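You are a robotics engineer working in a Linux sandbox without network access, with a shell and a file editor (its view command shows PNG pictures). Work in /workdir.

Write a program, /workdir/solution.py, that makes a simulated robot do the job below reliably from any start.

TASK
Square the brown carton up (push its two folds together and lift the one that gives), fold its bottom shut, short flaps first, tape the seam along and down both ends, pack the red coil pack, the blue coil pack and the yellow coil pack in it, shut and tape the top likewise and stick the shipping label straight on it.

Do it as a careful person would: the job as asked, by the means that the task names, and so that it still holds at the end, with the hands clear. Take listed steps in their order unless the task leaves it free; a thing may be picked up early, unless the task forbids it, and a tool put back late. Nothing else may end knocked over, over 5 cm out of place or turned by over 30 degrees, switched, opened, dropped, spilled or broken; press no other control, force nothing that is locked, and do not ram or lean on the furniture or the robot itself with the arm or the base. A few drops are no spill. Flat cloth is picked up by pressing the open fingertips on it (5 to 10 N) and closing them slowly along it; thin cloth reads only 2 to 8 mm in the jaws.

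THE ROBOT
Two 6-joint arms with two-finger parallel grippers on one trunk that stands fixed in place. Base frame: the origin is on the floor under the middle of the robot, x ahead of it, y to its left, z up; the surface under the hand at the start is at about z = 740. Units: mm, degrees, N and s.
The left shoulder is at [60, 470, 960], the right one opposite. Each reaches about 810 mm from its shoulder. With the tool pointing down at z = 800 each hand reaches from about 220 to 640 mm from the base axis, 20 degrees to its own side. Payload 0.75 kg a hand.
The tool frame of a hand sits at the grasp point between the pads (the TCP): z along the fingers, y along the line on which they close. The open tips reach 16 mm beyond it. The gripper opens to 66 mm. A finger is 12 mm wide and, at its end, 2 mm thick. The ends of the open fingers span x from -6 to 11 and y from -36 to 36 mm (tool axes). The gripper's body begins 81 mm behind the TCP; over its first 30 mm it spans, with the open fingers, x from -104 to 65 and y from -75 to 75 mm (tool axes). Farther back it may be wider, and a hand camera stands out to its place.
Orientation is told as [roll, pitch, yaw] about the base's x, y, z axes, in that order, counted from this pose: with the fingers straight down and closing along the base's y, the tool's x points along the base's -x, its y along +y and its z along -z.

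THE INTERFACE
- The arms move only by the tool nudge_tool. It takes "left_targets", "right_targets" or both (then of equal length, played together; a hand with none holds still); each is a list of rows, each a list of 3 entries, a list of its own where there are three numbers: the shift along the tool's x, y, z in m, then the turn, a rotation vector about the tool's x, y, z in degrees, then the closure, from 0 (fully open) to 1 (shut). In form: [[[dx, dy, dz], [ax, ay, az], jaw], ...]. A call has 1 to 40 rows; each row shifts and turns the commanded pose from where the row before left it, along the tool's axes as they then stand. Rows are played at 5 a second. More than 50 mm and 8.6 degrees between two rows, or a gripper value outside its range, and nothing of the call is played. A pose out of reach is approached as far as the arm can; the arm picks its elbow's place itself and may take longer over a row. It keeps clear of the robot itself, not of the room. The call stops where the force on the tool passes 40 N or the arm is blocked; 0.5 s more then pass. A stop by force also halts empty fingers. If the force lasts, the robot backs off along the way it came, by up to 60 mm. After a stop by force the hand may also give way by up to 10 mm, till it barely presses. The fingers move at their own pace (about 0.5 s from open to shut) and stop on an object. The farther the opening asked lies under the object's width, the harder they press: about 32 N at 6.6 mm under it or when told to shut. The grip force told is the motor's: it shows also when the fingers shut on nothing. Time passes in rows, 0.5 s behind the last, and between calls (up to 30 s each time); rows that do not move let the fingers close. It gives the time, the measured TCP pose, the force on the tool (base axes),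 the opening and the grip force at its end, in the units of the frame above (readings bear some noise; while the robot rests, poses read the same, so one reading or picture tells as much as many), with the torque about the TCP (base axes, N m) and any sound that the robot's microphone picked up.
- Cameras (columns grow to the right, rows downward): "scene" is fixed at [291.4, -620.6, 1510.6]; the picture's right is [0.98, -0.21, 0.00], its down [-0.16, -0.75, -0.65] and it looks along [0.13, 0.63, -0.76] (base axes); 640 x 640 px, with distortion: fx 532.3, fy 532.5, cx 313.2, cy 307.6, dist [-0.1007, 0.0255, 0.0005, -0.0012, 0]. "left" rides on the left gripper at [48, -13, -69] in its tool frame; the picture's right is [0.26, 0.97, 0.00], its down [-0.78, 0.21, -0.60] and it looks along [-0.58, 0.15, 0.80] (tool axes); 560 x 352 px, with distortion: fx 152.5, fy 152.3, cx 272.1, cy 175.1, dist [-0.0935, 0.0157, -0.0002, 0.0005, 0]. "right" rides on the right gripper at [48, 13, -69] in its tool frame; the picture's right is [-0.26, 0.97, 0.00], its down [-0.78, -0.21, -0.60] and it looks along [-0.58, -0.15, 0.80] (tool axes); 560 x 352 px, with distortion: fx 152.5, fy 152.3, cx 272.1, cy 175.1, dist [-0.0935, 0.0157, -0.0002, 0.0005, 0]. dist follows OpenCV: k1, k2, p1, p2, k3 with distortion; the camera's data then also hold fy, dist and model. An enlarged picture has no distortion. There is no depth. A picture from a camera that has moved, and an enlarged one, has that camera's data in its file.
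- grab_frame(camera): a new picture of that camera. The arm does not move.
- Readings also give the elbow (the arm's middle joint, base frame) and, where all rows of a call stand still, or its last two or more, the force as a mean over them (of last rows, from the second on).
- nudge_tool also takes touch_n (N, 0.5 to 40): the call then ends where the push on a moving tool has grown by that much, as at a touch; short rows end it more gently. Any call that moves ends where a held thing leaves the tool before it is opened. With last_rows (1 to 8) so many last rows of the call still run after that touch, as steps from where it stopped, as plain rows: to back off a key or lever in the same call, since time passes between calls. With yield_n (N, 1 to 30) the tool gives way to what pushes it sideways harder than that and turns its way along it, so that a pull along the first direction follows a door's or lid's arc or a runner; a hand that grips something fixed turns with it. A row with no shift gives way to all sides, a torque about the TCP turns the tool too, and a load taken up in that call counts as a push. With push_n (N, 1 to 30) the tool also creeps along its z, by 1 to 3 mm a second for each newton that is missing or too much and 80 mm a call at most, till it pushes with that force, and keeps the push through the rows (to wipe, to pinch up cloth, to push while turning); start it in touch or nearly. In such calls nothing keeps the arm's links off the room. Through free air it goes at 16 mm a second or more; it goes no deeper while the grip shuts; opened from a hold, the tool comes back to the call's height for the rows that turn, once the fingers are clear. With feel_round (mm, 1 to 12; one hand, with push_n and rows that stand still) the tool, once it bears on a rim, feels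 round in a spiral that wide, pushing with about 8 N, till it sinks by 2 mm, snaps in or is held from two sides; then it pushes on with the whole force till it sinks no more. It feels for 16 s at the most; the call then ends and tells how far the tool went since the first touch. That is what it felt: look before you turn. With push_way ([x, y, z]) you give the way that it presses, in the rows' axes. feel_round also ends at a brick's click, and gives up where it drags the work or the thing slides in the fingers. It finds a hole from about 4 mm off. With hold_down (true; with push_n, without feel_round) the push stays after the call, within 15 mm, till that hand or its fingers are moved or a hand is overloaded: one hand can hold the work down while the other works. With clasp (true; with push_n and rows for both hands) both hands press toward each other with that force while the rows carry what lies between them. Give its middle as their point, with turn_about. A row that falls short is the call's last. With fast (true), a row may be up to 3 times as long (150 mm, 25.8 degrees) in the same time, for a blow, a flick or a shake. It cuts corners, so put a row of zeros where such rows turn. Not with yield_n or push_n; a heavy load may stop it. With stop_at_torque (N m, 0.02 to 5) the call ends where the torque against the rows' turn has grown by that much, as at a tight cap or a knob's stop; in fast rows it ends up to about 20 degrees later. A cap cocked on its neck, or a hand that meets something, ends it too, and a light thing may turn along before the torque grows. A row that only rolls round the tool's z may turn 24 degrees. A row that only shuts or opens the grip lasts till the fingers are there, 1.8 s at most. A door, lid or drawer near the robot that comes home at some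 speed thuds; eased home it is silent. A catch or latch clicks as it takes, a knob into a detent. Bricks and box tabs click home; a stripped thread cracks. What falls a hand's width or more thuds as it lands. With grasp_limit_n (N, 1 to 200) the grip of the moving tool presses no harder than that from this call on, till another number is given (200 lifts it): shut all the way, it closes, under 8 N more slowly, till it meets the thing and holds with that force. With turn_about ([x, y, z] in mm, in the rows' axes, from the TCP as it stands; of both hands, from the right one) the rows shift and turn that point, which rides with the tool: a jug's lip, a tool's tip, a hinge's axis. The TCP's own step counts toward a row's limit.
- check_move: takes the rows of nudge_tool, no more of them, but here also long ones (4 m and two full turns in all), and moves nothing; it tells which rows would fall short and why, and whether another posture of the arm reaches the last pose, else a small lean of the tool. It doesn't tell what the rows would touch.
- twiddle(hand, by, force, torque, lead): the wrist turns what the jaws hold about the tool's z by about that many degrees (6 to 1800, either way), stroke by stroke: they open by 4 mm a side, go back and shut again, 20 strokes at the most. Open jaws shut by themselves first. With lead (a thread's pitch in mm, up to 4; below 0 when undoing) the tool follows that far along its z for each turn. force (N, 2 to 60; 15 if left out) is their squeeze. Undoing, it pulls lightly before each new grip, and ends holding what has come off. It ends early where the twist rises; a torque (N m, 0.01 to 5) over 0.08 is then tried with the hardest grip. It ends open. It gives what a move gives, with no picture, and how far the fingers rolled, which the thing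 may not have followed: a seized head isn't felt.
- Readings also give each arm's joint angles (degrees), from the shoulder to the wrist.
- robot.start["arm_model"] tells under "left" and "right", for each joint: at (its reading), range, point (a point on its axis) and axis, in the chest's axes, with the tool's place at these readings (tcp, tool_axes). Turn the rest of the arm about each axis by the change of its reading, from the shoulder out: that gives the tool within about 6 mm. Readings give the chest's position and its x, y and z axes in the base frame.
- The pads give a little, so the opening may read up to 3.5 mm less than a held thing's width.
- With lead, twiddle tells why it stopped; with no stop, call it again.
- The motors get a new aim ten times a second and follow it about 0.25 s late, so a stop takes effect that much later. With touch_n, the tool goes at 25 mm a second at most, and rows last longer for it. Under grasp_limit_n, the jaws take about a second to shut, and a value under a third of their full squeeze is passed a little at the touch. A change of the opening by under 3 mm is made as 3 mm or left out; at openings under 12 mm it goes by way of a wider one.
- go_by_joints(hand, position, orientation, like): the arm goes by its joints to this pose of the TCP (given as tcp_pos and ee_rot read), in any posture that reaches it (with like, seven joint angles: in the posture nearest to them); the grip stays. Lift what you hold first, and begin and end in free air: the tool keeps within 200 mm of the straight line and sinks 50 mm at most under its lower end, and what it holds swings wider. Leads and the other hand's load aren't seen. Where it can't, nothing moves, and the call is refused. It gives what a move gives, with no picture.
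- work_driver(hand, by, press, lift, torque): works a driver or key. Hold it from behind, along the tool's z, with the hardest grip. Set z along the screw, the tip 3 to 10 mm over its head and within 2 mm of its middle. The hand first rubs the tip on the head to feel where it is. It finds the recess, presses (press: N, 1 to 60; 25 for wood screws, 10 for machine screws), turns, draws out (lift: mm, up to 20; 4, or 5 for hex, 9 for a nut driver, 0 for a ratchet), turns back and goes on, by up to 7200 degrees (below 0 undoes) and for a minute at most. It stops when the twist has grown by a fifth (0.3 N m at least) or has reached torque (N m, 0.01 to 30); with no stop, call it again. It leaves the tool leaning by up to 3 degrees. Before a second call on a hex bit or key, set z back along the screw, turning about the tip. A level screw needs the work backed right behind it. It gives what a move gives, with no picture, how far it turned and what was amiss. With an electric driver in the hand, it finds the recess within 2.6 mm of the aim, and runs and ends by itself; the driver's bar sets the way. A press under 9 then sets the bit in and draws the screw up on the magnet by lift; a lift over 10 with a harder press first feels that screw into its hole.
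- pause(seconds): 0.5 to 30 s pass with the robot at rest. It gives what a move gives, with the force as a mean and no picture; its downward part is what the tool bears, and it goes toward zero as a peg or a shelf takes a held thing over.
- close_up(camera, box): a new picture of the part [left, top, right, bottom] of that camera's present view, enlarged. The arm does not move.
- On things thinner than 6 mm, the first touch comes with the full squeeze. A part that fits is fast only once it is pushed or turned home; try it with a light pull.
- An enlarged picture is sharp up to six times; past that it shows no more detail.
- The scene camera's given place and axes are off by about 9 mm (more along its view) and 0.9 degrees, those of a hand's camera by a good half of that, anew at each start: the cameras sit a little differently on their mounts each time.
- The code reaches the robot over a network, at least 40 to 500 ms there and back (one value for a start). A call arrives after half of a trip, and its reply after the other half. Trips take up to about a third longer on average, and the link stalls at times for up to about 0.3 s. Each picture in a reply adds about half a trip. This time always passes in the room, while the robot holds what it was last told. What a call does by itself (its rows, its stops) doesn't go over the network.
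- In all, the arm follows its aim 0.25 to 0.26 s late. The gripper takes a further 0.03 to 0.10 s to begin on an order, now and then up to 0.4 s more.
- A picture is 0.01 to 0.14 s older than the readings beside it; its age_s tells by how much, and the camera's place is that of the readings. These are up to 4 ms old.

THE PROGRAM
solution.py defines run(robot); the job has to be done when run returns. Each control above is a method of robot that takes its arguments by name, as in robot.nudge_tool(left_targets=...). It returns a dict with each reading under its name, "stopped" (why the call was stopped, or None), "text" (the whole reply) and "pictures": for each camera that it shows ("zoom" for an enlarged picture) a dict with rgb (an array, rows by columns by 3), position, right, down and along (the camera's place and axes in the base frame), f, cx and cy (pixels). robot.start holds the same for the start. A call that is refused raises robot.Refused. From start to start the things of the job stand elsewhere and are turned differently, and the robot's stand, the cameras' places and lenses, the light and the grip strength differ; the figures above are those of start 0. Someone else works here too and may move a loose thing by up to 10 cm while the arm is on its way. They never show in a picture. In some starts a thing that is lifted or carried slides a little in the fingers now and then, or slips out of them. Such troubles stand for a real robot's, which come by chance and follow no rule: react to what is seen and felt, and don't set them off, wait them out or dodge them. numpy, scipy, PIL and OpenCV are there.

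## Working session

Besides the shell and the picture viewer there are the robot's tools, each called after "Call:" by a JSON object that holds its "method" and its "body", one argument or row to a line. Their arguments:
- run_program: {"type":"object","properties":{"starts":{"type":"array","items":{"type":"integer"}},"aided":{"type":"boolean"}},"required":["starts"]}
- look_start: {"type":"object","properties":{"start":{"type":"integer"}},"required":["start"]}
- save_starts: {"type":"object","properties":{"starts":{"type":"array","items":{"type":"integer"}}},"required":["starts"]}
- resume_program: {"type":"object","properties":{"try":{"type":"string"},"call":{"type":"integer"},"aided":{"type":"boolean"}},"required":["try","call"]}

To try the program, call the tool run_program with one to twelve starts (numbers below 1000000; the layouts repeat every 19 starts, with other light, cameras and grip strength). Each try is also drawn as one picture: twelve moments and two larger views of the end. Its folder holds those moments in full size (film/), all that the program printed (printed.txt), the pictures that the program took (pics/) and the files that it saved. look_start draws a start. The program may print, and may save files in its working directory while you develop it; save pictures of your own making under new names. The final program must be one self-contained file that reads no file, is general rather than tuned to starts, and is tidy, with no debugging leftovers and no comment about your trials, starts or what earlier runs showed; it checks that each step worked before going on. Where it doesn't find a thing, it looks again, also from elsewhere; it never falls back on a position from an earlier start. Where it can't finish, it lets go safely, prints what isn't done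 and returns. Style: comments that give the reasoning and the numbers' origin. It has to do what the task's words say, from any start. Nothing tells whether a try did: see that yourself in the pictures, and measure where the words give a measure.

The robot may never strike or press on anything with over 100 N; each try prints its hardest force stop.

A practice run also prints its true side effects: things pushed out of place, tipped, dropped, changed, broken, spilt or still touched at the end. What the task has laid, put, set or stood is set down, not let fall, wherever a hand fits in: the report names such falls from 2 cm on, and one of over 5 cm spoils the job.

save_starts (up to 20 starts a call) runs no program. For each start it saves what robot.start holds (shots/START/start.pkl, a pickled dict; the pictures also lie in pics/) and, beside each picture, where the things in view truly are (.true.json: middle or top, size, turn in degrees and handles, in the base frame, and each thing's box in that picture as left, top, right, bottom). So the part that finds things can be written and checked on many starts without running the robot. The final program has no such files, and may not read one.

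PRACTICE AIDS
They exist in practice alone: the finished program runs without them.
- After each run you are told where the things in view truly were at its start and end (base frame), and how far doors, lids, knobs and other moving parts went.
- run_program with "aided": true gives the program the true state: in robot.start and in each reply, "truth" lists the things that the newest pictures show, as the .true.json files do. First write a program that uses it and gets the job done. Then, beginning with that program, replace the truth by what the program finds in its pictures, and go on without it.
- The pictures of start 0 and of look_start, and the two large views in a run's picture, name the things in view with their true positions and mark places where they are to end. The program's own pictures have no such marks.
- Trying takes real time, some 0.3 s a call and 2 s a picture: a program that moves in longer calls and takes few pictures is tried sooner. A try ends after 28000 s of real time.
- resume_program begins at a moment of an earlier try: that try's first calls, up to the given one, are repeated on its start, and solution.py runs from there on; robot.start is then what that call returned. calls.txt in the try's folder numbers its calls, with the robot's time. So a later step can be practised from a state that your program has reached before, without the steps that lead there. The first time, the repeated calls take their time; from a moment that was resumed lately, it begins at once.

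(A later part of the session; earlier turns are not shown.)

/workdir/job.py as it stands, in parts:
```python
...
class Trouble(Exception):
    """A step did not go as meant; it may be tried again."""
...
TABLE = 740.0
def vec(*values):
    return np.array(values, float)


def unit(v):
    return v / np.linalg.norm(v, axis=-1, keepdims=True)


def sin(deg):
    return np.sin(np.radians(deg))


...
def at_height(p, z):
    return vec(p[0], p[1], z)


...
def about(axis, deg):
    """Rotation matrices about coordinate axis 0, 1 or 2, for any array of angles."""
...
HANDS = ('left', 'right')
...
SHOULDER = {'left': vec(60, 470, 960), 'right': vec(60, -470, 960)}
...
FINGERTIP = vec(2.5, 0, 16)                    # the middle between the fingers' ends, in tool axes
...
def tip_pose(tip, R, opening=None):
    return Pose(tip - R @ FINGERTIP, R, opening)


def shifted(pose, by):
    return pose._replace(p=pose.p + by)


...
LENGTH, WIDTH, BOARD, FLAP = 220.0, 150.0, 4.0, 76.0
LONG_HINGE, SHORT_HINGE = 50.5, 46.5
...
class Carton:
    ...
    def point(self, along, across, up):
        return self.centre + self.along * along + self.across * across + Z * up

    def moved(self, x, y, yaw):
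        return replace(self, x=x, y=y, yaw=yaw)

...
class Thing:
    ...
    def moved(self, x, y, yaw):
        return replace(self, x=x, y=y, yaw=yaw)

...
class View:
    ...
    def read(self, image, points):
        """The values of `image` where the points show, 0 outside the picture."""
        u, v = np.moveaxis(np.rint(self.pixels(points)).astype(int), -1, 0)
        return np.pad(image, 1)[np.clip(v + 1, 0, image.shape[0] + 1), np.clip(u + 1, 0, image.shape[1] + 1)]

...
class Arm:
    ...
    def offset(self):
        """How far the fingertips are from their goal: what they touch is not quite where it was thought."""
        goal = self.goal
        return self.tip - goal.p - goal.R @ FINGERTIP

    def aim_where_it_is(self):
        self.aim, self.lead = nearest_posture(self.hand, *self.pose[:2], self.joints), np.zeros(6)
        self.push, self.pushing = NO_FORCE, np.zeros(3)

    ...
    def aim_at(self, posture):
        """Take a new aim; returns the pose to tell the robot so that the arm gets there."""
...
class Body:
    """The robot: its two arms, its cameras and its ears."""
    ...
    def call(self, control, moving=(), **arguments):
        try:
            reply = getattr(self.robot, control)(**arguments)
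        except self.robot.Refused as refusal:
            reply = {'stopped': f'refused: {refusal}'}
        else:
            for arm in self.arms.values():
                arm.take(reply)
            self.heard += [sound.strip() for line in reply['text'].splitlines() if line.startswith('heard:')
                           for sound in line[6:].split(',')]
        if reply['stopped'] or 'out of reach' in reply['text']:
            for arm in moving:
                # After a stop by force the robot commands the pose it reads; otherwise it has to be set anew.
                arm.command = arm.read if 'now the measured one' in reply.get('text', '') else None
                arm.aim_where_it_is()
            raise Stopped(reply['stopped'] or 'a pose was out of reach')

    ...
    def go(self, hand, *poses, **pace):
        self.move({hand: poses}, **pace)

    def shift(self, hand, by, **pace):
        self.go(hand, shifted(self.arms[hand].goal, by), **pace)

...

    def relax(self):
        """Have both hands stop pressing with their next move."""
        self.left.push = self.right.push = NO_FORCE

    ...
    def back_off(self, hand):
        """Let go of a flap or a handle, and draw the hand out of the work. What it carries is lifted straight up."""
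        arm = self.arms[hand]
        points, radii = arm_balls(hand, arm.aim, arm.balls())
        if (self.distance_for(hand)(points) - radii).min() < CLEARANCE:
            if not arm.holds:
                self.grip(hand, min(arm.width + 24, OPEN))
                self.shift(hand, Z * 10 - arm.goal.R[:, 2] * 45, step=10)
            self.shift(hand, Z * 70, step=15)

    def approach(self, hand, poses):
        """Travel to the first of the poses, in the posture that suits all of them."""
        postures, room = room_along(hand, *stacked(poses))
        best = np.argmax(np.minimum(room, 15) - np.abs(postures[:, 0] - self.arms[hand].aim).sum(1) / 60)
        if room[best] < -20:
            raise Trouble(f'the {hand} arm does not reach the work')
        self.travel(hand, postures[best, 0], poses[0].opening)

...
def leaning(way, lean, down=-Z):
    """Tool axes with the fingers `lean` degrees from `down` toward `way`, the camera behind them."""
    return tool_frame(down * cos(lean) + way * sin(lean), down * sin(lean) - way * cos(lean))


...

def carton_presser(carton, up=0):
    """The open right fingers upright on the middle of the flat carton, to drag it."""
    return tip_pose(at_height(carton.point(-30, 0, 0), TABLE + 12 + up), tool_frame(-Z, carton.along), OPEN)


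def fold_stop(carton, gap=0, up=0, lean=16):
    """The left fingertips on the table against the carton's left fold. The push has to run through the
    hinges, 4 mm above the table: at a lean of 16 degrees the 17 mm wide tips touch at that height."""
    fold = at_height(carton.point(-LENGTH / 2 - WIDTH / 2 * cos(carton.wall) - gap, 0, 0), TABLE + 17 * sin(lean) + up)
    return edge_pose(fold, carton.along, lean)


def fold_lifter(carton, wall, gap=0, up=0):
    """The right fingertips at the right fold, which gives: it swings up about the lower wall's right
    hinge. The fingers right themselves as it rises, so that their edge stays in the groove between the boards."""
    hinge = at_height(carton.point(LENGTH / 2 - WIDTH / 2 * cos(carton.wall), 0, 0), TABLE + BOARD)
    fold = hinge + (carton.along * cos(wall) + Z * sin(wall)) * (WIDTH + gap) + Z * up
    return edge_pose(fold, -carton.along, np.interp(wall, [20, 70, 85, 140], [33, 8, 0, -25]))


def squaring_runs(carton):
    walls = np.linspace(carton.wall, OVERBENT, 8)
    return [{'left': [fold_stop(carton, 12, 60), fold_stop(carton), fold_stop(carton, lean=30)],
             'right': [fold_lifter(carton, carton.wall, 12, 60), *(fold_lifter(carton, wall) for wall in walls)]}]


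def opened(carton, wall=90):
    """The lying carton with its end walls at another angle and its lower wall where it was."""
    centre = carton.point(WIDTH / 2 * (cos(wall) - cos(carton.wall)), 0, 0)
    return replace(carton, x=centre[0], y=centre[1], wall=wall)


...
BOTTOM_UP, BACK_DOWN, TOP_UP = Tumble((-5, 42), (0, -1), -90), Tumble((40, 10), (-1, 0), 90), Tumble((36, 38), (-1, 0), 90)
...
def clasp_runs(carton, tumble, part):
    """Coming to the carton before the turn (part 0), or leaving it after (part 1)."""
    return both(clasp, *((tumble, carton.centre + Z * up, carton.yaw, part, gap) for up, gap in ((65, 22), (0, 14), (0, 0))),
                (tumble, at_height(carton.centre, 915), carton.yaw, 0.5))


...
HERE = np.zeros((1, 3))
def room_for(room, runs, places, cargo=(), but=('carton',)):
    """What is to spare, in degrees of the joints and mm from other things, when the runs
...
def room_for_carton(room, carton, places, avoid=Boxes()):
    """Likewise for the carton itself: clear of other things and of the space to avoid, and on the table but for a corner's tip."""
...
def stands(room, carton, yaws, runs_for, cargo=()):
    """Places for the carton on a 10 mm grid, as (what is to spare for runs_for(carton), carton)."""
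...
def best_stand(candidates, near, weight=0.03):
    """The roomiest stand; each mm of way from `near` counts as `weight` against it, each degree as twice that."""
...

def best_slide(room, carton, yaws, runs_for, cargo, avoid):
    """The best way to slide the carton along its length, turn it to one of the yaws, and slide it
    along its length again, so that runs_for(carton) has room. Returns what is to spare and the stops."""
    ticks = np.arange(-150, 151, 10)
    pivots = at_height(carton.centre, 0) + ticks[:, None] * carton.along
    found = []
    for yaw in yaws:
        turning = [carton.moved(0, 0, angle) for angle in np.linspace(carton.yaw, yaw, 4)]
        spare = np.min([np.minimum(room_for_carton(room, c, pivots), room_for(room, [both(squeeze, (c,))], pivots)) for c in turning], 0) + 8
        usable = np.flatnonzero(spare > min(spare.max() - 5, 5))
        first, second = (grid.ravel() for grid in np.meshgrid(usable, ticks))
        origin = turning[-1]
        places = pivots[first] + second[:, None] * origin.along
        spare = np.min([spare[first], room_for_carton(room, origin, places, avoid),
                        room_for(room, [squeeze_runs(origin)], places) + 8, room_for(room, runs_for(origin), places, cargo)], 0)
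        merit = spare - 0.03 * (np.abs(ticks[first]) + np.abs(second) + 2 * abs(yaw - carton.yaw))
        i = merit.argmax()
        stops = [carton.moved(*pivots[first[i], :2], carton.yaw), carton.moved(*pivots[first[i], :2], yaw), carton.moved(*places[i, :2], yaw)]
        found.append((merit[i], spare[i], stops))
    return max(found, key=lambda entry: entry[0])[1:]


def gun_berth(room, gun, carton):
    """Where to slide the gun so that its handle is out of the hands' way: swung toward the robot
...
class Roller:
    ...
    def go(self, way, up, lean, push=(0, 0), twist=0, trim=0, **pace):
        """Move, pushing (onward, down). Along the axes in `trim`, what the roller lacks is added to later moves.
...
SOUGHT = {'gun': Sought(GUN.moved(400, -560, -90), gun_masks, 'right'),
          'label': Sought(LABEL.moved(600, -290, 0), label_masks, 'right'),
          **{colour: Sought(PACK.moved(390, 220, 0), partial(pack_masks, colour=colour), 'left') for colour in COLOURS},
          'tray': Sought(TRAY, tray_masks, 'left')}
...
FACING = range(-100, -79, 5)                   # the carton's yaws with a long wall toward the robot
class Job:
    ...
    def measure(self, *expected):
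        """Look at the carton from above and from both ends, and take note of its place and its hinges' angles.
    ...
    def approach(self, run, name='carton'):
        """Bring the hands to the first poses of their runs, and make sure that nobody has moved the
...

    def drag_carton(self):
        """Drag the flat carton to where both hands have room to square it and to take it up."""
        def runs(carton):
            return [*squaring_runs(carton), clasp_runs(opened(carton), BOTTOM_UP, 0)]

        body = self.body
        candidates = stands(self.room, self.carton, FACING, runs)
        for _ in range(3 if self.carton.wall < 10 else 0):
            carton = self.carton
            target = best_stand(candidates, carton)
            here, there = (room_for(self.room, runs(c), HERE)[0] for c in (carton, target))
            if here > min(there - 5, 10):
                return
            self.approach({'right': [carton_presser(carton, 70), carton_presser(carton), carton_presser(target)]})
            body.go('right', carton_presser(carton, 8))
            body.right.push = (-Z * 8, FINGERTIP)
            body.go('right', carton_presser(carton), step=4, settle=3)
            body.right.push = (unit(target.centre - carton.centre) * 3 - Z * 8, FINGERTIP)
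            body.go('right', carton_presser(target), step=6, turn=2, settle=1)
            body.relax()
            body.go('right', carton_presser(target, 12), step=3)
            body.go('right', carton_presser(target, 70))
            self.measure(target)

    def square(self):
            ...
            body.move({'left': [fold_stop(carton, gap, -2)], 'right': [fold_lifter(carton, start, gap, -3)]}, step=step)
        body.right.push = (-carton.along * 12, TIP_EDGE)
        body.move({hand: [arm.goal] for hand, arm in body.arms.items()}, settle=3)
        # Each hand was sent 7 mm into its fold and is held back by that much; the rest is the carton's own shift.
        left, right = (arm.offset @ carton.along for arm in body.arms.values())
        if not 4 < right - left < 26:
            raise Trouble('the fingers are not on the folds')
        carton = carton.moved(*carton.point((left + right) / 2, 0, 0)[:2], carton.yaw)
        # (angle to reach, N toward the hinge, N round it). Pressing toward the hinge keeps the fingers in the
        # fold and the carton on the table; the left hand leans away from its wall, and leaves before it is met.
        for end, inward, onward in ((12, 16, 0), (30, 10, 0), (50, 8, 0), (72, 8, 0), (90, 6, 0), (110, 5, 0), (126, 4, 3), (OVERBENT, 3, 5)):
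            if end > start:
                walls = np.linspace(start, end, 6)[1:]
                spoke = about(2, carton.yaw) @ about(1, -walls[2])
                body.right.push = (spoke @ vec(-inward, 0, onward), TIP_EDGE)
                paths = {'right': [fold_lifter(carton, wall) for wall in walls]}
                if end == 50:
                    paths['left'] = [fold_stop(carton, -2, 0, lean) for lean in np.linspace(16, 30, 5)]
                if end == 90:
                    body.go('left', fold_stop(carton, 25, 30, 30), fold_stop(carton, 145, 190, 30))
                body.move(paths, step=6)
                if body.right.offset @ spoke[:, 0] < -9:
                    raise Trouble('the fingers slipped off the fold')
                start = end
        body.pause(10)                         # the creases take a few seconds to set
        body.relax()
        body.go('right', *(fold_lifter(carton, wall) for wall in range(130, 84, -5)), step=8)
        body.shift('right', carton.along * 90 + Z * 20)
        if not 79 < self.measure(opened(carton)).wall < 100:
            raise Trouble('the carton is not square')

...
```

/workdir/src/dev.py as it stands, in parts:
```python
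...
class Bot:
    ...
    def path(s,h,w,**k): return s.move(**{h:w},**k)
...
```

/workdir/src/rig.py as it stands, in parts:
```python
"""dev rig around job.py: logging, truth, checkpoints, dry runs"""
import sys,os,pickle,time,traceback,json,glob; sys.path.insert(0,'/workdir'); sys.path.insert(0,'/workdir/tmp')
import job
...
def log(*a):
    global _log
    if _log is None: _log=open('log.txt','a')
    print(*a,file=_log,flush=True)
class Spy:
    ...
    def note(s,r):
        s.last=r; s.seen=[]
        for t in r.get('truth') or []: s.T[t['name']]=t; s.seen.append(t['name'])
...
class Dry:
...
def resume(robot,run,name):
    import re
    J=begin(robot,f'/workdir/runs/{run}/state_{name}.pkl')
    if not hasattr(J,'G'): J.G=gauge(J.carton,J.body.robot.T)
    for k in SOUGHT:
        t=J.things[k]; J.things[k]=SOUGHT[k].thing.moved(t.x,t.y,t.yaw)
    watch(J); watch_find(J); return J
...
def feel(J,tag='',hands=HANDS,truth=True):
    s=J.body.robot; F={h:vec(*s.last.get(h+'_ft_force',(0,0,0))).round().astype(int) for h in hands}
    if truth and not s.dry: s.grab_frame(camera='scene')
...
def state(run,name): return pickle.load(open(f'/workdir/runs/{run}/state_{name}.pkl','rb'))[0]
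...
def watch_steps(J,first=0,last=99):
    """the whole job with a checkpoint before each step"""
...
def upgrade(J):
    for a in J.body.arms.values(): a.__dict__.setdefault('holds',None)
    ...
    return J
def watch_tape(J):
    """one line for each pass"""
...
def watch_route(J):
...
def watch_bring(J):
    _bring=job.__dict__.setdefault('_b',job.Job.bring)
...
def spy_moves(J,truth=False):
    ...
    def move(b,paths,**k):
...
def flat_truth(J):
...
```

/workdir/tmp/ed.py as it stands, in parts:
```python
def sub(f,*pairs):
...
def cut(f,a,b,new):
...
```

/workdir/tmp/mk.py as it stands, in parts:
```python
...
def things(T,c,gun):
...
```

Call:
{"method": "resume_program", "body": {
  "try": "085_start0",
  "call": 51
}}

```text
start 0: the program ran to its end; ended at 203 s after 31 calls; force stops 1, the hardest at 44 N; side effects: none; picture: runs/089_start0/film.png
truly, at the start (base frame, mm): brown carton middle [365.0, -100.0, 742.0], turned -88.0 degrees; red coil pack middle [360.0, 329.0, 766.0], turned -102.0 degrees; brown carton inside top [320.0, -102.0, 819.0], turned -88.0 degrees; blue coil pack middle [339.0, 244.0, 766.0], turned -105.0 degrees; yellow coil pack middle [318.0, 158.0, 766.0], turned -102.0 degrees; shipping label middle [567.0, -227.0, 815.0], turned -78.0 degrees; grey pack tray middle [339.0, 244.0, 747.0], turned -104.0 degrees; brown carton left wall middle [363.0, -65.0, 749.0], turned to 2.0 degrees (shut 90.0, open 0.0); brown carton left bottom flap middle [279.0, -68.0, 749.0], turned to 0.0 degrees (shut 90.0, open 0.0); brown carton front bottom flap middle [276.0, -103.0, 742.0], turned to 0.0 degrees (shut 90.0, open 0.0); brown carton left top flap middle [448.0, -61.0, 749.0], turned to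 0.0 degrees (shut 90.0, open 0.0); brown carton back wall middle [370.0, -249.0, 751.0], turned to 178.0 degrees (shut 90.0, open 0.0); brown carton front top flap middle [454.0, -96.0, 742.0], turned to 0.0 degrees (shut 90.0, open 0.0); brown carton back bottom flap middle [282.0, -253.0, 751.0], turned to 0.0 degrees (shut 90.0, open 0.0); brown carton back top flap middle [459.0, -246.0, 751.0], turned to 0.0 degrees (shut 90.0, open 0.0); brown carton right wall middle [372.0, -285.0, 744.0], turned to 2.0 degrees (shut 90.0, open 0.0)
truly, at the end (base frame, mm): brown carton middle [349.0, -120.0, 742.0], turned -88.0 degrees; red coil pack middle [360.0, 329.0, 766.0], turned -102.0 degrees; brown carton inside top [305.0, -122.0, 818.0], turned -88.0 degrees; blue coil pack middle [339.0, 244.0, 766.0], turned -105.0 degrees; yellow coil pack middle [318.0, 158.0, 766.0], turned -102.0 degrees; shipping label middle [567.0, -227.0, 815.0], turned -78.0 degrees; brown carton left wall middle [348.0, -85.0, 748.0], turned to 2.0 degrees (shut 90.0, open 0.0); brown carton right wall middle [357.0, -305.0, 744.0], turned to 2.0 degrees (shut 90.0, open 0.0); brown carton left top flap middle [433.0, -82.0, 748.0], turned to 0.0 degrees (shut 90.0, open 0.0); brown carton back wall middle [355.0, -270.0, 751.0], turned to 178.0 degrees (shut 90.0, open 0.0); brown carton left bottom flap middle [263.0, -89.0, 748.0], turned to 0.0 degrees (shut 90.0, open 0.0); brown carton right top flap middle [442.0, -302.0, 744.0], turned to 0.0 degrees (shut 90.0, open 0.0); brown carton right bottom flap middle [272.0, -309.0, 744.0], turned to 0.1 degrees (shut 90.0, open 0.0); brown carton front top flap middle [438.0, -117.0, 742.0], turned to 0.1 degrees (shut 90.0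, open 0.0); brown carton back top flap middle [444.0, -266.0, 751.0], turned to 0.0 degrees (shut 90.0, open 0.0); brown carton back bottom flap middle [267.0, -274.0, 751.0], turned to 0.0 degrees (shut 90.0, open 0.0)
truly, parts that move: brown carton left wall turns from 90 (shut) to 0 (open) degrees: 2 at the start, 2 to 2 on the way, 2 at the end; brown carton left bottom flap turns from 90 (shut) to 0 (open) degrees: 0 at the start, 0 to 0 on the way, 0 at the end; brown carton front bottom flap turns from 90 (shut) to 0 (open) degrees: 0 at the start, 0 to 0.2 on the way, 0.2 at the end; brown carton left top flap turns from 90 (shut) to 0 (open) degrees: 0 at the start, 0 to 0 on the way, 0 at the end; brown carton back wall turns from 90 (shut) to 0 (open) degrees: 178 at the start, 178 to 178 on the way, 178 at the end; brown carton front top flap turns from 90 (shut) to 0 (open) degrees: 0 at the start, 0 to 0.1 on the way, 0.1 at the end; brown carton back bottom flap turns from 90 (shut) to 0 (open) degrees: 0 at the start, 0 to 0 on the way, 0 at the end; brown carton back top flap turns from 90 (shut) to 0 (open) degrees: 0 at the start, 0 to 0 on the way, 0 at the end
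```

```bash
cd /workdir && grep -v "\] force" runs/089*/log.txt | cut -c1-250; tail -5 runs/089*/printed.txt
```

```text
[65] seen (356.9,-193.0) -87.8 w2 f[0 0 0 0] 0.99 d [7. 7.] true ? 
## checkpoint dragged call 65 t None
[71] 8 8 l F[-7 12  4] off[-2  1 -1] w66.0 r F[-4 -2  6] off[0 1 0] w65.6 
      [  -6.9   25.6  128.8   51.4   46.4 -138.6] [ 364.8 -392.4  753.5] [347.6   8.7 749.7]
[72] 8 3 l F[-2  2  4] off[-1 -3  2] w66.0 r F[-7 -2  5] off[1 1 0] w65.6 
      [  -6.7   26.5  128.6   52.1   45.7 -139.5] [ 365.2 -392.   748.3] [348.8   5.3 746.9]
[73] 8 1 l F[-3  4  4] off[-1 -2  2] w66.0 r F[-8 -1  6] off[ 0  1 -1] w65.6 
      [  -6.7   27.   128.5   52.3   45.5 -139.9] [ 364.9 -391.9  745.7] [348.2   5.8 745.3]
[74] 8 -1 l F[-2  5  4] off[-1 -2  1] w66.0 r F[-7 -2  8] off[1 1 1] w65.2 
      [  -6.7   27.1  128.5   52.5   45.4 -140.2] [ 365.2 -392.   745.2] [348.6   5.8 742.8]
[75] 8 -3 l F[-6  8  5] off[-1 -2  1] w66.0 r F[-13  -2  17] off[2 1 2] w66.0 
      [  -6.9   27.4  128.4   52.8   45.5 -140.7] [ 366.2 -392.1  744.9] [348.1   6.3 740.9]
[76] 4 -3 l F[-8 12  3] off[0 0 1] w66.0 r F[-11 -12  20] off[ 2 -3  3] w66.0 
      [  -6.9   27.4  128.4   52.8   45.6 -140.7] [ 366.2 -392.2  744.9] [349.8   3.7 741.2]
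[77] 1 -3 l F[-8 13  3] off[0 0 1] w66.0 r F[ -5 -18  24] off[ 2 -6  3] w66.0 
      [  -6.9   27.4  128.3   52.8   45.6 -140.7] [ 366.3 -392.3  744.9] [349.8   1.3 741.3]
[78] -2 -3 l F[-7 13  3] off[0 0 1] w66.0 r F[ -5 -23  26] off[ 2 -9  3] w66.0 
      [  -6.9   27.2  128.6   53.    45.2 -140.7] [ 366.3 -392.4  744.9] [350.1  -1.9 741.3]
[79] -5 -3 l F[-9 14  4] off[1 0 0] w66.0 r F[ -6 -28  28] off[  2 -13   3] w66.0 
      [  -6.8   27.1  128.6   52.9   45.  -140.5] [ 366.4 -392.5  744.9] [351.3  -4.8 740.7]
[80] !! ['stopped in row 2 (right hand): the force on the tool passed its limit at 44 N (the readings are from after the stop); the commanded pose is now the measured one']
stopped in row 2 (right hand): the force on the tool passed its limit at 44 N (the readings are from after the stop); the commanded pose is now the measured one
time: 200.5
left_tcp_pos: [346.4, -2.3, 758.1]
left_ee_rot: [-0.3, -14.7, -88.8]
left_ft_force: [0.9, -1.8, 0.8]
left_torque: [-0.04, -0.03, 0.03]
left_gripper_width: 66.0
left_finger_force: 0.1
left_joint angles: [55.8, 47.4, 0.0, 76.6, 11.7, 44.3, -40.5]
left_elbow: [207.0, 253.8, 1119.2]
right_tcp_pos: [364.5, -392.3, 762.7]
right_ee_rot: [3.1, -34.5, 87.6]
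right_ft_force: [1.8, -1.8, 3.2]
right_torque: [-0.36, 0.12, 0.05]
right_gripper_width: 66.0
right_finger_force: 0.9
right_joint angles: [-6.5, 26.9, 0.0, 128.8, 52.8, 44.7, -140.3]
right_elbow: [248.0, -490.9, 1201.0]
left joints allow a turn about the tool's z of: [130.0, -210.0]
right joints allow a turn about the tool's z of: [310.0, -30.0]
chest position: [-0.0, 0.2, 959.9]
chest axes: [[1.0, 0.0001, 0.0002], [-0.0001, 1.0, -0.0001], [-0.0002, 0.0001, 1.0]]
stops so far: 1, the hardest at 44 N
stopped in row 2 (right hand): th
[82] up l F[-2  1 -6] off[ 4 -4 17] w66.0 r F[ 8  1 -8] off[2 0 5] w65.6 true ? 
```

```bash
cd /workdir
cat > solution.py <<'EOF'
import sys; sys.path.insert(0,'/workdir/src')
from rig import *
def run(robot):
    J=resume(robot,'085_start1','s2'); b=J.body; c=J.carton
    def presser(c,up,at): 
        return tip_pose(at_height(c.point(at,0,0),TABLE+12+up),leaning(-c.along,0),66)
    b.approach('right',[presser(c,70,0),presser(c,0,0)])
    for at,force,d,turn in ((-30,3,25,0),(-30,3,0,15),(-30,5,0,-15),(-30,1.5,0,15),(0,3,0,-15),(30,3,0,15),(-30,3,30,-15),(-30,5,-30,15)):
        p0,a0=flat_truth(J); c=c.moved(*p0[:2],a0); t=c.moved(*c.point(d,0,0)[:2],c.yaw+turn)
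        b.go('right',presser(c,12,at),settle=2)
        b.right.push=(-Z*force,FINGERTIP); b.go('right',presser(c,0,at),step=4,settle=3); feel(J,'',['right'],False)
        b.go('right',presser(t,0,at),step=6,turn=2,settle=1); feel(J,'',['right'],False)
        b.go('right',shifted(presser(t,0,at),-at_height(b.right.offset,0)),step=6,turn=2,settle=1); log((b.right.tip-presser(t,0,at).p)[:2].round(1))
        b.relax(); b.go('right',presser(t,12,at),step=3)
        p1,a1=flat_truth(J); log('==',at,force,d,turn,((p1-p0)@about(2,c.yaw))[:2].round(1),round(a1-a0,1))
EOF
```

```text
(no output)
```

Call:
{"method": "resume_program", "body": {
  "try": "085_start1",
  "call": 50,
  "aided": true
}}

```text
start 1: the program ran to its end; ended at 203 s after 57 calls; force stops 0; side effects: none; picture: runs/090_start1/film.png
truly, at the start (base frame, mm): brown carton middle [397.0, -78.0, 742.0], turned -102.0 degrees; red coil pack middle [388.0, 315.0, 766.0], turned -95.0 degrees; brown carton inside top [354.0, -69.0, 818.0], turned -102.0 degrees; blue coil pack middle [378.0, 228.0, 766.0], turned -98.0 degrees; yellow coil pack middle [367.0, 141.0, 766.0], turned -95.0 degrees; shipping label middle [640.0, -225.0, 815.0], turned -85.0 degrees; brown carton left bottom flap middle [322.0, -26.0, 748.0], turned to 0.0 degrees (shut 90.0, open 0.0); brown carton front bottom flap middle [310.0, -60.0, 742.0], turned to 0.0 degrees (shut 90.0, open 0.0); brown carton left wall middle [405.0, -44.0, 748.0], turned to 2.0 degrees (shut 90.0, open 0.0); brown carton back bottom flap middle [279.0, -206.0, 751.0], turned to 0.0 degrees (shut 90.0, open 0.0); brown carton back wall middle [365.0, -225.0, 751.0], turned to 178.0 degrees (shut 90.0, open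 0.0); brown carton left top flap middle [488.0, -62.0, 748.0], turned to 0.0 degrees (shut 90.0, open 0.0); brown carton front top flap middle [484.0, -97.0, 742.0], turned to 0.0 degrees (shut 90.0, open 0.0); brown carton back top flap middle [452.0, -244.0, 751.0], turned to 0.0 degrees (shut 90.0, open 0.0); grey pack tray middle [378.0, 228.0, 747.0], turned -97.0 degrees; label feeder middle [666.0, -223.0, 777.0], turned -85.0 degrees
truly, at the end (base frame, mm): brown carton middle [405.0, -73.0, 742.0], turned -102.0 degrees; red coil pack middle [388.0, 315.0, 766.0], turned -95.0 degrees; brown carton inside top [361.0, -63.0, 818.0], turned -102.0 degrees; blue coil pack middle [378.0, 228.0, 766.0], turned -98.0 degrees; yellow coil pack middle [367.0, 141.0, 766.0], turned -95.0 degrees; shipping label middle [640.0, -225.0, 815.0], turned -85.0 degrees; brown carton left wall middle [412.0, -39.0, 748.0], turned to 2.0 degrees (shut 90.0, open 0.0); brown carton front bottom flap middle [318.0, -54.0, 742.0], turned to 0.2 degrees (shut 90.0, open 0.0); brown carton front top flap middle [492.0, -92.0, 742.0], turned to 0.1 degrees (shut 90.0, open 0.0); brown carton back wall middle [373.0, -219.0, 751.0], turned to 178.0 degrees (shut 90.0, open 0.0); brown carton left bottom flap middle [329.0, -21.0, 748.0], turned to 0.0 degrees (shut 90.0, open 0.0); brown carton left top flap middle [495.0, -57.0, 748.0], turned to 0.0 degrees (shut 90.0, open 0.0); brown carton back bottom flap middle [286.0, -201.0, 751.0], turned to 0.0 degrees (shut 90.0, open 0.0); brown carton back top flap middle [460.0, -238.0, 751.0], turned to 0.0 degrees (shut 90.0, open 0.0); label feeder middle [666.0, -223.0, 777.0], turned -85.0 degrees; grey pack tray middle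 [378.0, 228.0, 747.0], turned -97.0 degrees
truly, parts that move: brown carton left bottom flap turns from 90 (shut) to 0 (open) degrees: 0 at the start, 0 to 0 on the way, 0 at the end; brown carton front bottom flap turns from 90 (shut) to 0 (open) degrees: 0 at the start, 0 to 0.2 on the way, 0.2 at the end; brown carton left wall turns from 90 (shut) to 0 (open) degrees: 2 at the start, 2 to 2 on the way, 2 at the end; brown carton back bottom flap turns from 90 (shut) to 0 (open) degrees: 0 at the start, 0 to 0 on the way, 0 at the end; brown carton back wall turns from 90 (shut) to 0 (open) degrees: 178 at the start, 178 to 178 on the way, 178 at the end; brown carton left top flap turns from 90 (shut) to 0 (open) degrees: 0 at the start, 0 to 0 on the way, 0 at the end; brown carton front top flap turns from 90 (shut) to 0 (open) degrees: 0 at the start, 0 to 0.1 on the way, 0.1 at the end; brown carton back top flap turns from 90 (shut) to 0 (open) degrees: 0 at the start, 0 to 0 on the way, 0 at the end
```

```bash
cd /workdir && grep -v force runs/090*/log.txt | sed 's/^\[[0-9]*\]//' | paste - - - - | cut -c1-250; tail -5 runs/090*/printed.txt
```

```text
  r F[ 4  4 16] off[0 5 1] w65.6 	  r F[10 14  2] off[-1  8  1] w65.8 	[-2. -4.]	== -30 3 25 0 [11.9  0.2] -1.0
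  r F[-8 -9 14] off[-1  4  1] w65.6 	  r F[12 11  2] off[0 3 1] w65.6 	[-1.6 -0.8]	== -30 3 0 15 [ 0.2 -1. ] 0.0
  r F[-4 -2 22] off[-1  2  1] w64.8 	  r F[-5  0 14] off[-4 10  2] w65.2 	[-3.7 -1.7]	== -30 5 0 -15 [7.3 3.7] 0.0
  r F[-2 -2 13] off[-3  1  1] w65.4 	  r F[12 10  0] off[1 2 1] w65.6 	[-0.3 -1.8]	== -30 1.5 0 15 [0. 0.] 0.0
  r F[-4 -3 20] off[-3 -1  1] w65.2 	  r F[-5 -5 15] off[-1  1  1] w65.6 	[-2.2 -1.3]	== 0 3 0 -15 [0. 0.] 0.0
  r F[ 1  3 18] off[-2  1  1] w65.0 	  r F[-18 -14  22] off[-5 -2  2] w63.6 	[-0.4 -1.1]	== 30 3 0 15 [-8.4  6.6] 1.0
  r F[-5 -6 16] off[-1  4  1] w65.6 	  r F[11 14  1] off[-3  8  1] w65.6 	[-3. -2.]	== -30 3 30 -15 [12.7  1.4] -1.0
  r F[-8 -6 18] off[-2  2  1] w65.0 	  r F[-10 -22  22] off[  8 -12   1] w65.2 	[ 2.1 -0.4]	== -30 5 -30 15 [-30.4  -4.7] 1.0
```

```bash
cd /workdir && cat parts/30_shapes.py; sed -n 1,30p parts/10_geometry.py; cat tmp/ed.py
```

```text
# -------------------------------------------------------------------------------- the things

# The carton's measures: hinge to hinge 220 x 150, board 4 thick and outside the hinges. The long
# flaps hinge 50.5 from the middle, the short ones a board's thickness nearer; all are 76 long.
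LENGTH, WIDTH, BOARD, FLAP = 220.0, 150.0, 4.0, 76.0
LONG_HINGE, SHORT_HINGE = 50.5, 46.5
END = LENGTH / 2 + BOARD                       # from the middle to an end wall's outer face
TOP = LONG_HINGE + BOARD / 2                   # ... and to the outer face of shut flaps
# Heights of the middle: lying on a long wall, standing on open flaps, standing on shut ones.
LYING, ON_FLAPS, UPRIGHT = TABLE + WIDTH / 2 + BOARD, TABLE + LONG_HINGE + FLAP, TABLE + TOP
SPREAD, SHUT = (0, 0, 0, 0), (90, 90, 90, 90)


@dataclass
class Carton:
    """The carton: `along` points from its left end to its right one, `across` away from the robot.

    `flaps` are the angles, inward from their walls' planes, of the left, right, near and far flap on
    top; `other_flaps` those underneath. A lying carton is the standing one tipped toward the robot.
    `wall` is the angle between the lower long wall and the end walls: 2 when flat, 90 when square.
    """
    x: float
    y: float
    yaw: float
    lying: bool = True
    wall: float = 90
    flaps: tuple = SPREAD
    other_flaps: tuple = SPREAD

    @property
    def centre(self):
        if self.lying:
            return vec(self.x, self.y, TABLE + BOARD + WIDTH / 2 * sin(self.wall))
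        return vec(self.x, self.y, UPRIGHT if self.other_flaps == SHUT else ON_FLAPS)

    @property
    def along(self):
        return heading(self.yaw)

    @property
    def across(self):
        return heading(self.yaw + 90)

    def point(self, along, across, up):
        return self.centre + self.along * along + self.across * across + Z * up

    def moved(self, x, y, yaw):
        return replace(self, x=x, y=y, yaw=yaw)

    def bulk(self):
        return self.shape()

    def shape(self):
        slant = heading(self.wall)
        walls = ((-X * LENGTH / 2, slant, leftward(slant), WIDTH, SHORT_HINGE),
                 (X * LENGTH / 2, slant, -leftward(slant), WIDTH, SHORT_HINGE),
                 (-slant * WIDTH / 2, X, -Y, LENGTH, LONG_HINGE),
                 (slant * WIDTH / 2, X, Y, LENGTH, LONG_HINGE))
        boxes = []
        for (inner, run, out, length, hinge), upper, lower in zip(walls, self.flaps, self.other_flaps):
            middle = inner + out * BOARD / 2
            boxes.append((middle, columns(run, out, Z), (length + BOARD * sin(self.wall), BOARD, 2 * hinge)))
            for end, angle in ((Z, upper), (-Z, lower)):
                way, face = end * cos(angle) - out * sin(angle), out * cos(angle) + end * sin(angle)
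                boxes.append((middle + end * hinge + way * FLAP / 2, columns(run, face, way), (length - 4, BOARD, FLAP)))
        return Boxes(boxes).placed(self.centre, about(2, self.yaw) @ about(0, 90 * self.lying))


def block(x, y, z, size):
    return Boxes([(vec(x, y, z), np.eye(3), size)])


def disc(x, y, z, radius, thickness):
    """Eight boxes turned about z make a 16-sided disc."""
    size = (2 * radius * 0.99, 2 * radius * 0.197, thickness)
    return Boxes((vec(x, y, z), about(2, 22.5 * i), size) for i in range(8))


@dataclass
class Thing:
    """A rigid thing on the table: `form` is the part that it is known by, `body` all that must not
    be hit, and `z` the height of its own origin."""
    form: Boxes
    body: Boxes
    z: float
    x: float = 0
    y: float = 0
    yaw: float = 0

    @property
    def centre(self):
        return vec(self.x, self.y, self.z)

    @property
    def axes(self):
        return about(2, self.yaw)

    def moved(self, x, y, yaw):
        return replace(self, x=x, y=y, yaw=yaw)

    def shape(self):
        return self.form.placed(self.centre, self.axes)

    def bulk(self):
        return self.body.placed(self.centre, self.axes)


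# The tape gun in its own axes: x from the handle to the nose, y toward the blade, z along the roll's axis.
GUN_HANDLE = block(-86.5, -17, 0, (128, 19, 31))
GUN_HUB = disc(36.5, 9.5, 25.5, 37.7, 2)
GUN_ROLL = disc(36.5, 9.5, 1, 55, 50)
ROLLER, ROLLER_RADIUS = vec(137.6, -46, 0), 14
GUN_WEIGHT, GUN_BALANCE = 4.5, vec(25, 5, 0)
GUN = Thing(GUN_HANDLE + GUN_HUB,
            GUN_HANDLE + GUN_ROLL + block(115, -30, 0, (75, 62, 56)) + block(20, -15, -27, (130, 70, 4)), TABLE + 29)

# The gun is taken 72 mm behind its middle. Its weight swings it down between the pads; it is let swing
# to 72 degrees, where it lies nearly in line with the hand and the jaws bear the roller's push best.
GUN_HOLD, GUN_SWING = vec(-72, -18, -4), 72


def gun_in_hand(swing, along=0, twist=0):
    """The gun's pose in tool axes. It swings and twists about the fingertips."""
    R = columns(vec(cos(swing), 0, sin(swing)), -Y, vec(sin(swing), 0, -cos(swing))) @ about(2, twist)
    return Pose(vec(2, 0, 12) - R @ (GUN_HOLD + X * along), R)


# Packs, tray and label have their x along a pack's or the label's length. The label overhangs its feeder by 30.
COLOURS = ('red', 'blue', 'yellow')
PACK_SIZE, STICKER_SIZE, PACK_WEIGHT = (104, 54, 44), (88, 46, 0.6), 1.5
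PACK = Thing(block(0, 0, 22, STICKER_SIZE), block(0, 0, 0, PACK_SIZE), TABLE + 26)
TRAY = Thing(*[block(0, 0, 0, (150, 270, 14))] * 2, TABLE + 7)
LABEL_LENGTH, LABEL_WIDTH = 114, 76
LABEL_SHEET = block(0, 0, 0, (LABEL_LENGTH, LABEL_WIDTH, 0.6))
LABEL = Thing(LABEL_SHEET, LABEL_SHEET + block(32, 0, -38, (122, 120, 74)), TABLE + 75)
PLATFORM = block(-110, 0, 417, (600, 1600, 832))

"""Build a flat carton up, pack three coil packs in it, tape it shut and label it.

Units are mm, degrees, N and s, in the robot's base frame. The file runs from the general to the
particular: geometry, the arms' kinematics, the shapes of the things, seeing, keeping clear of
things, moving, the hands' poses for each step, and the job itself.
"""
import contextlib
import copy
import itertools
import math
from collections import namedtuple
from dataclasses import dataclass, replace
from functools import partial

import cv2
import numpy as np
from scipy import ndimage
from scipy.sparse.csgraph import dijkstra
from scipy.spatial.transform import Rotation


class Trouble(Exception):
    """A step did not go as meant; it may be tried again."""


# ---------------------------------------------------------------------------------- geometry

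X, Y, Z = np.eye(3)
TABLE = 740.0

def sub(f,*pairs):
    f='/workdir/parts/'+[n for n in __import__('os').listdir('/workdir/parts') if n.startswith(f)][0]; s=open(f).read()
    for a,b in pairs:
        assert s.count(a)==1,(f,a,s.count(a)); s=s.replace(a,b)
    open(f,'w').write(s)
def cut(f,a,b,new):
    f='/workdir/parts/'+[n for n in __import__('os').listdir('/workdir/parts') if n.startswith(f)][0]; s=open(f).read()
    assert s.count(a)==1,(f,a,s.count(a)); i=s.index(a); j=s.index(b,i+1) if b else len(s); open(f,'w').write(s[:i]+new+s[j:])
```

```bash
cd /workdir && cat > tmp/e1.py <<'EOF'
import sys; sys.path.insert(0,'/workdir/tmp')
from ed import *
sub('10',("from scipy import ndimage\n","from scipy import ndimage\nfrom scipy.optimize import nnls\n"))
cut('70','def carton_presser','def fold_stop','''def pushing_run(hand, point, way, length):
    """Shut fingers that come down beside a point of the flat carton's rim and push it along `way`. They lean
    away from the shoulder as far as reach demands; past 15 degrees they would ride up on what is ahead of them."""
    out = at_height(point - SHOULDER[hand], 0)
    lean = min(np.interp(np.linalg.norm(out), [430, 700], [0, 40]), 15 if unit(out) @ way > 0.3 else 40)
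    R = leaning(unit(out), lean)
    tip = at_height(point, TABLE + 2.5 + 8.5 * sin(lean)) - way * (2 + 8.5 * abs(R[:, 0] @ way))
    return {hand: [tip_pose(tip + way * far + Z * up, R, 0) for far, up in ((-12, 60), (-12, 0), (length, 0), (length - 10, 0), (length - 10, 60))]}


''')
cut('70','def best_slide','def best_slide','') if 0 else None
sub('70',('def best_slide(','''def best_push(room, carton, target):
    """The first of the fewest pushes on its rim that bring the flat carton to the target: the run, and the carton after it.

    Friction is spread over a radius of about 110 mm, so a push that passes the middle at `lever`
    turns the carton by lever / (110^2 + lever^2) radians a mm. A degree counts as 2.5 mm.
    """
    rim = [(carton.point(side * (LENGTH + WIDTH + BOARD) / 2, at, 0), -side * carton.along) for side in (-1, 1) for at in (-95, 0, 95)]
    rim += [(carton.point(at, side * (LONG_HINGE + FLAP), 0), -side * carton.across) for side in (-1, 1) for at in (-150, -80, 0, 80, 150)]
    pushes, effects = [], []
    for point, way in rim:
        spare, hand = max((room_for(room, [pushing_run(hand, point, way, 40)], HERE)[0], hand) for hand in HANDS)
        if spare > 3:
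            lever = np.cross(point - carton.centre, way)[2]
            pushes.append((hand, point, way))
            effects.append(vec(*way[:2] * 110 ** 2, math.degrees(lever)) / (110 ** 2 + lever ** 2))
    now, worth = vec(carton.x, carton.y, carton.yaw), vec(1, 1, 2.5)
    if pushes:
        wanted = (vec(target.x, target.y, target.yaw) - now) * worth
        lengths = nnls(np.vstack([(effects * worth).T, np.full(len(pushes), 0.1)]), np.r_[wanted, 0])[0]
        for most, i in itertools.product((70, 30), np.argsort(-lengths)[:3]):
            length = min(lengths[i], most)
            run, after = pushing_run(*pushes[i], length), carton.moved(*now + effects[i] * length)
            if length > 4 and room_for(room, [run], HERE)[0] > -5 and room_for_carton(room, after, HERE)[0] > 5:
                return run, after
    return None, carton


def best_slide('''))
cut('80','    def drag_carton','        # (angle to reach','''    def place_flat_carton(self):
        """Push the flat carton to where both hands have room to square it and to take it up."""
        def runs(carton):
            return [*squaring_runs(carton), clasp_runs(opened(carton), BOTTOM_UP, 0)]

        body = self.body
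        target = best_stand(stands(self.room, self.carton, FACING, runs), self.carton)
        for _ in range(8):
            here, there = (room_for(self.room, runs(carton), HERE)[0] for carton in (self.carton, target))
            run, after = best_push(self.room, self.carton, target)
            if here > min(there - 5, 12) or run is None:
                return
            (hand, (_, beside, *pushing, above)), = run.items()
            self.approach(run)
            body.go(hand, beside, step=10, settle=1)
            body.go(hand, *pushing, step=6)
            body.go(hand, above)
            self.measure(after)

    def square(self):
        """Push the folds together till the right one gives, and swing it up and well past the right angle."""
        if self.carton.wall < 8:
            self.place_flat_carton()
        body, carton, start = self.body, self.carton, self.carton.wall
        if 79 < start < 100:
            return
        self.approach(squaring_runs(carton)[0])
        beside = {'left': fold_stop(carton, 10), 'right': fold_lifter(carton, start, 10)}
        body.move({hand: [shifted(pose, Z * 5)] for hand, pose in beside.items()}, step=10)
        # The folds are only a few mm high, and fingertips that press on the table stick to it.
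        fix = {'right': np.zeros(3), **body.feel_down(beside if start < 8 else {'left': beside['left']})}

        def at_folds(left, right):
            return {'left': [shifted(pose, fix['left']) for pose in left], 'right': [shifted(pose, fix['right']) for pose in right]}

        body.move(at_folds([fold_stop(carton, 10, 1), fold_stop(carton, 3, 1), fold_stop(carton, -12, -1)],
                           [fold_lifter(carton, start, gap, up) for gap, up in ((10, 1), (3, 1), (-3, -0.5))]), step=3, settle=2)
        # The hands were sent 12 and 3 mm into their folds, and are held back by as much between them.
        found = {'left': body.left.offset @ carton.along + 12, 'right': body.right.offset @ carton.along - 3}
        if abs(found['left'] - found['right']) > 9:
            raise Trouble('the fingers are not on the folds')
        fix = {hand: fix[hand] + carton.along * found[hand] for hand in HANDS}
''')
sub('80',("""                paths = {'right': [fold_lifter(carton, wall) for wall in walls]}
                if end == 50:
                    paths['left'] = [fold_stop(carton, -2, 0, lean) for lean in np.linspace(16, 30, 5)]
                if end == 90:
                    body.go('left', fold_stop(carton, 25, 30, 30), fold_stop(carton, 145, 190, 30))
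                body.move(paths, step=6)
""","""                if end == 90:
                    body.go('left', fold_stop(carton, 25, 30, 30), fold_stop(carton, 145, 190, 30))
                stops = [fold_stop(carton, -10, -1) if end < 50 else fold_stop(carton, -4, 0, np.interp(wall, [30, 50], [16, 30])) for wall in walls]
                paths = at_folds(stops, [fold_lifter(carton, wall) for wall in walls])
                body.move(paths if end < 90 else {'right': paths['right']}, step=6)
"""),("body.go('right', *(fold_lifter(carton, wall) for wall in range(130, 84, -5)), step=8)","body.go('right', *(shifted(fold_lifter(carton, wall), fix['right']) for wall in range(130, 84, -5)), step=8)"))
sub('60',("""                # After a stop by force the robot commands the pose it reads; otherwise it has to be set anew.
                arm.command = arm.read if 'now the measured one' in reply.get('text', '') else None
                arm.aim_where_it_is()
""","""                # The robot now holds the arm where it is, so its command is known but for the joints' friction.
                arm.aim_where_it_is()
                arm.command = arm.aim_at(arm.aim)
"""),("""            self.shift(hand, Z * 70, step=15)
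""","""            self.shift(hand, Z * 70, step=15)
        arm.command = None
"""),("    def relax(self):",'''    def feel_down(self, poses):
        """Lower hands through their poses, 2 mm at a time, till something stops them. Returns how far from the poses that was."""
        found = {}
        for up in range(3, -12, -2):
            heights = {hand: self.arms[hand].tip[2] for hand in poses if hand not in found}
            self.move({hand: [shifted(poses[hand], Z * up)] for hand in heights}, settle=1)
            for hand, height in heights.items():
                arm = self.arms[hand]
                if height - arm.tip[2] < 0.7 and arm.offset[2] > 1.8:
                    found[hand] = Z * (up + arm.offset[2])
            if len(found) == len(poses):
                return found
        raise Trouble('the fingers do not find the table')

    def relax(self):'''))
EOF
python3 tmp/e1.py && ./build.sh; cat build.sh dryall.sh; cat > tmp/sq.py <<'EOF'
import sys; sys.path.insert(0,'/workdir/src')
from rig import *
for run,name in [(f'069_start{s}','survey') for s in (0,1,3,7,8,13,14,15)]:
    J=upgrade(state(run,name))
    for k in SOUGHT:
        t=J.things[k]; J.things[k]=SOUGHT[k].thing.moved(t.x,t.y,t.yaw)
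    c=J.carton; J.note('gun',gun_berth(J.room,J.things['gun'],c))
    runs=lambda c:[*squaring_runs(c),clasp_runs(opened(c),BOTTOM_UP,0)]
    t=best_stand(stands(J.room,c,FACING,runs),c); o=[]; c0=c
    for _ in range(8):
        here=room_for(J.room,runs(c),HERE)[0]
        r,a=best_push(J.room,c,t)
        if here>12 or r is None: break
        (h,P),=r.items(); q=(P[1].p-c.centre)@about(2,c.yaw); o.append(f'{h[0]}({q[0]:.0f},{q[1]:.0f}){np.linalg.norm(P[2].p-P[1].p)-12:.0f}'); c=a
    print(run[9:],f'{c0.x:.0f},{c0.y:.0f},{c0.yaw:.0f} -> {t.x:.0f},{t.y:.0f},{t.yaw}:',*o,f'= {c.x:.0f},{c.y:.0f},{c.yaw:.0f}',int(here))
EOF
python3 tmp/sq.py
```

```text
#!/bin/bash
cd /workdir; cat parts/*.py > job.py; python3 -m pyflakes job.py 2>/dev/null; python3 -c "import job"
#!/bin/bash
cd /workdir; ./build.sh; cp solution.py tmp/keep.py; cp src/whole.py solution.py; timeout 570 python3 dry.py ${@:-0 1 3 7 8 13 14 15} | grep -v "dry ok" | uniq | cut -c1-300; cp tmp/keep.py solution.py
grep -v "^## check\|tape \[\|relay\|pack \|recover\|GAVE" tmp/log.txt | uniq | cut -c1-200 | tr '\n' ' ' | sed 's/===/\n/g' | cut -c1-500
0 373,-176,-88 -> 350,-200,-95: r(150,149)40 = 359,-176,-98 13
1 383,-148,-101 -> 410,-190,-80: r(-205,-96)70 = 375,-187,-83 17
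3 416,-158,-113 -> 390,-220,-80: r(-144,140)70 r(-205,-96)70 r(-205,-2)31 = 397,-218,-77 18
7 416,-195,-90 -> 380,-220,-80: r(-77,143)38 r(-205,-2)22 r(1,146)14 = 380,-220,-80 17
8 412,-136,-108 -> 350,-170,-90: r(-76,142)70 l(-208,-1)48 = 368,-170,-91 16
13 403,-115,-97 -> 390,-190,-85: l(-207,-1)70 r(-206,-96)27 r(202,97)17 = 392,-190,-86 18
14 448,-254,-104 -> 370,-240,-80: r(-77,143)70 r(-78,145)28 = 386,-244,-80 15
15 372,-153,-90 -> 350,-190,-95: l(-209,-1)26 r(1,146)21 r(-203,92)19 = 350,-189,-95 20
```

```bash
cd /workdir && cat > solution.py <<'EOF'
import sys; sys.path.insert(0,'/workdir/src')
from rig import *
def which(robot,names):
    p=vec(*robot.start['right_tcp_pos'])
    return min(names,key=lambda n:np.linalg.norm(state(*n).body.right.read.p-p))
def run(robot):
    run,name=which(robot,[(f'085_start{s}','s2') for s in (0,1,3,7)])
    J=resume(robot,run,name); watch_bring(J); watch_route(J); watch_tape(J)
    fd=job.Body.feel_down
    def f(b,p): x=fd(b,p); log('table',{k:round(v[2],1) for k,v in x.items()}); spy_moves(J); return x
    job.Body.feel_down=f
    watch_steps(J,2,2)
EOF
```

```text
(no output)
```

Call:
{"method": "resume_program", "body": {
  "try": "085_start1",
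  "call": 50,
  "aided": true
}}

```text
start 1: the program ran to its end; ended at 221 s after 41 calls; force stops 0; side effects: none; picture: runs/091_start1/film.png
truly, at the start (base frame, mm): brown carton middle [397.0, -78.0, 742.0], turned -102.0 degrees; red coil pack middle [388.0, 315.0, 766.0], turned -95.0 degrees; brown carton inside top [354.0, -69.0, 818.0], turned -102.0 degrees; blue coil pack middle [378.0, 228.0, 766.0], turned -98.0 degrees; yellow coil pack middle [367.0, 141.0, 766.0], turned -95.0 degrees; shipping label middle [640.0, -225.0, 815.0], turned -85.0 degrees; brown carton left bottom flap middle [322.0, -26.0, 748.0], turned to 0.0 degrees (shut 90.0, open 0.0); brown carton front bottom flap middle [310.0, -60.0, 742.0], turned to 0.0 degrees (shut 90.0, open 0.0); brown carton left wall middle [405.0, -44.0, 748.0], turned to 2.0 degrees (shut 90.0, open 0.0); brown carton back bottom flap middle [279.0, -206.0, 751.0], turned to 0.0 degrees (shut 90.0, open 0.0); brown carton back wall middle [365.0, -225.0, 751.0], turned to 178.0 degrees (shut 90.0, open 0.0); brown carton left top flap middle [488.0, -62.0, 748.0], turned to 0.0 degrees (shut 90.0, open 0.0); brown carton front top flap middle [484.0, -97.0, 742.0], turned to 0.0 degrees (shut 90.0, open 0.0); brown carton back top flap middle [452.0, -244.0, 751.0], turned to 0.0 degrees (shut 90.0, open 0.0); grey pack tray middle [378.0, 228.0, 747.0], turned -97.0 degrees; label feeder middle [666.0, -223.0, 777.0], turned -85.0 degrees
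truly, at the end (base frame, mm): brown carton middle [387.0, -121.0, 742.0], turned -91.0 degrees; red coil pack middle [388.0, 315.0, 766.0], turned -95.0 degrees; blue coil pack middle [378.0, 228.0, 766.0], turned -98.0 degrees; yellow coil pack middle [367.0, 141.0, 766.0], turned -95.0 degrees; shipping label middle [640.0, -225.0, 815.0], turned -85.0 degrees; brown carton back bottom flap middle [299.0, -128.0, 895.0], turned to 0.0 degrees (shut 90.0, open 0.0); brown carton back wall middle [387.0, -129.0, 895.0], turned to 93.2 degrees (shut 90.0, open 0.0); brown carton left wall middle [389.0, -13.0, 819.0], turned to 86.8 degrees (shut 90.0, open 0.0); brown carton left bottom flap middle [304.0, -13.0, 819.0], turned to 0.3 degrees (shut 90.0, open 0.0); brown carton left top flap middle [473.0, -14.0, 819.0], turned to 0.0 degrees (shut 90.0, open 0.0); brown carton right bottom flap middle [301.0, -236.0, 818.0], turned to -0.0 degrees (shut 90.0, open 0.0); brown carton back top flap middle [476.0, -130.0, 895.0], turned to 0.0 degrees (shut 90.0, open 0.0); brown carton right wall middle [386.0, -237.0, 818.0], turned to 86.8 degrees (shut 90.0, open 0.0); grey pack tray middle [378.0, 228.0, 747.0], turned -97.0 degrees; brown carton right top flap middle [471.0, -238.0, 818.0], turned to -0.0 degrees (shut 90.0, open 0.0); brown carton front bottom flap middle [299.0, -120.0, 742.0], turned to 0.2 degrees (shut 90.0, open 0.0)
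truly, parts that move: brown carton left bottom flap turns from 90 (shut) to 0 (open) degrees: 0 at the start, 0 to 0.4 on the way, 0.3 at the end; brown carton front bottom flap turns from 90 (shut) to 0 (open) degrees: 0 at the start, 0 to 0.2 on the way, 0.2 at the end; brown carton left wall turns from 90 (shut) to 0 (open) degrees: 2 at the start, 2 to 135 on the way, 86.8 at the end; brown carton back bottom flap turns from 90 (shut) to 0 (open) degrees: 0 at the start, 0 to 0 on the way, 0 at the end; brown carton back wall turns from 90 (shut) to 0 (open) degrees: 178 at the start, 45 to 178 on the way, 93.2 at the end; brown carton left top flap turns from 90 (shut) to 0 (open) degrees: 0 at the start, 0 to 0 on the way, 0 at the end; brown carton front top flap turns from 90 (shut) to 0 (open) degrees: 0 at the start, 0 to 0.3 on the way, 0.3 at the end; brown carton back top flap turns from 90 (shut) to 0 (open) degrees: 0 at the start, 0 to 0 on the way, 0 at the end
```

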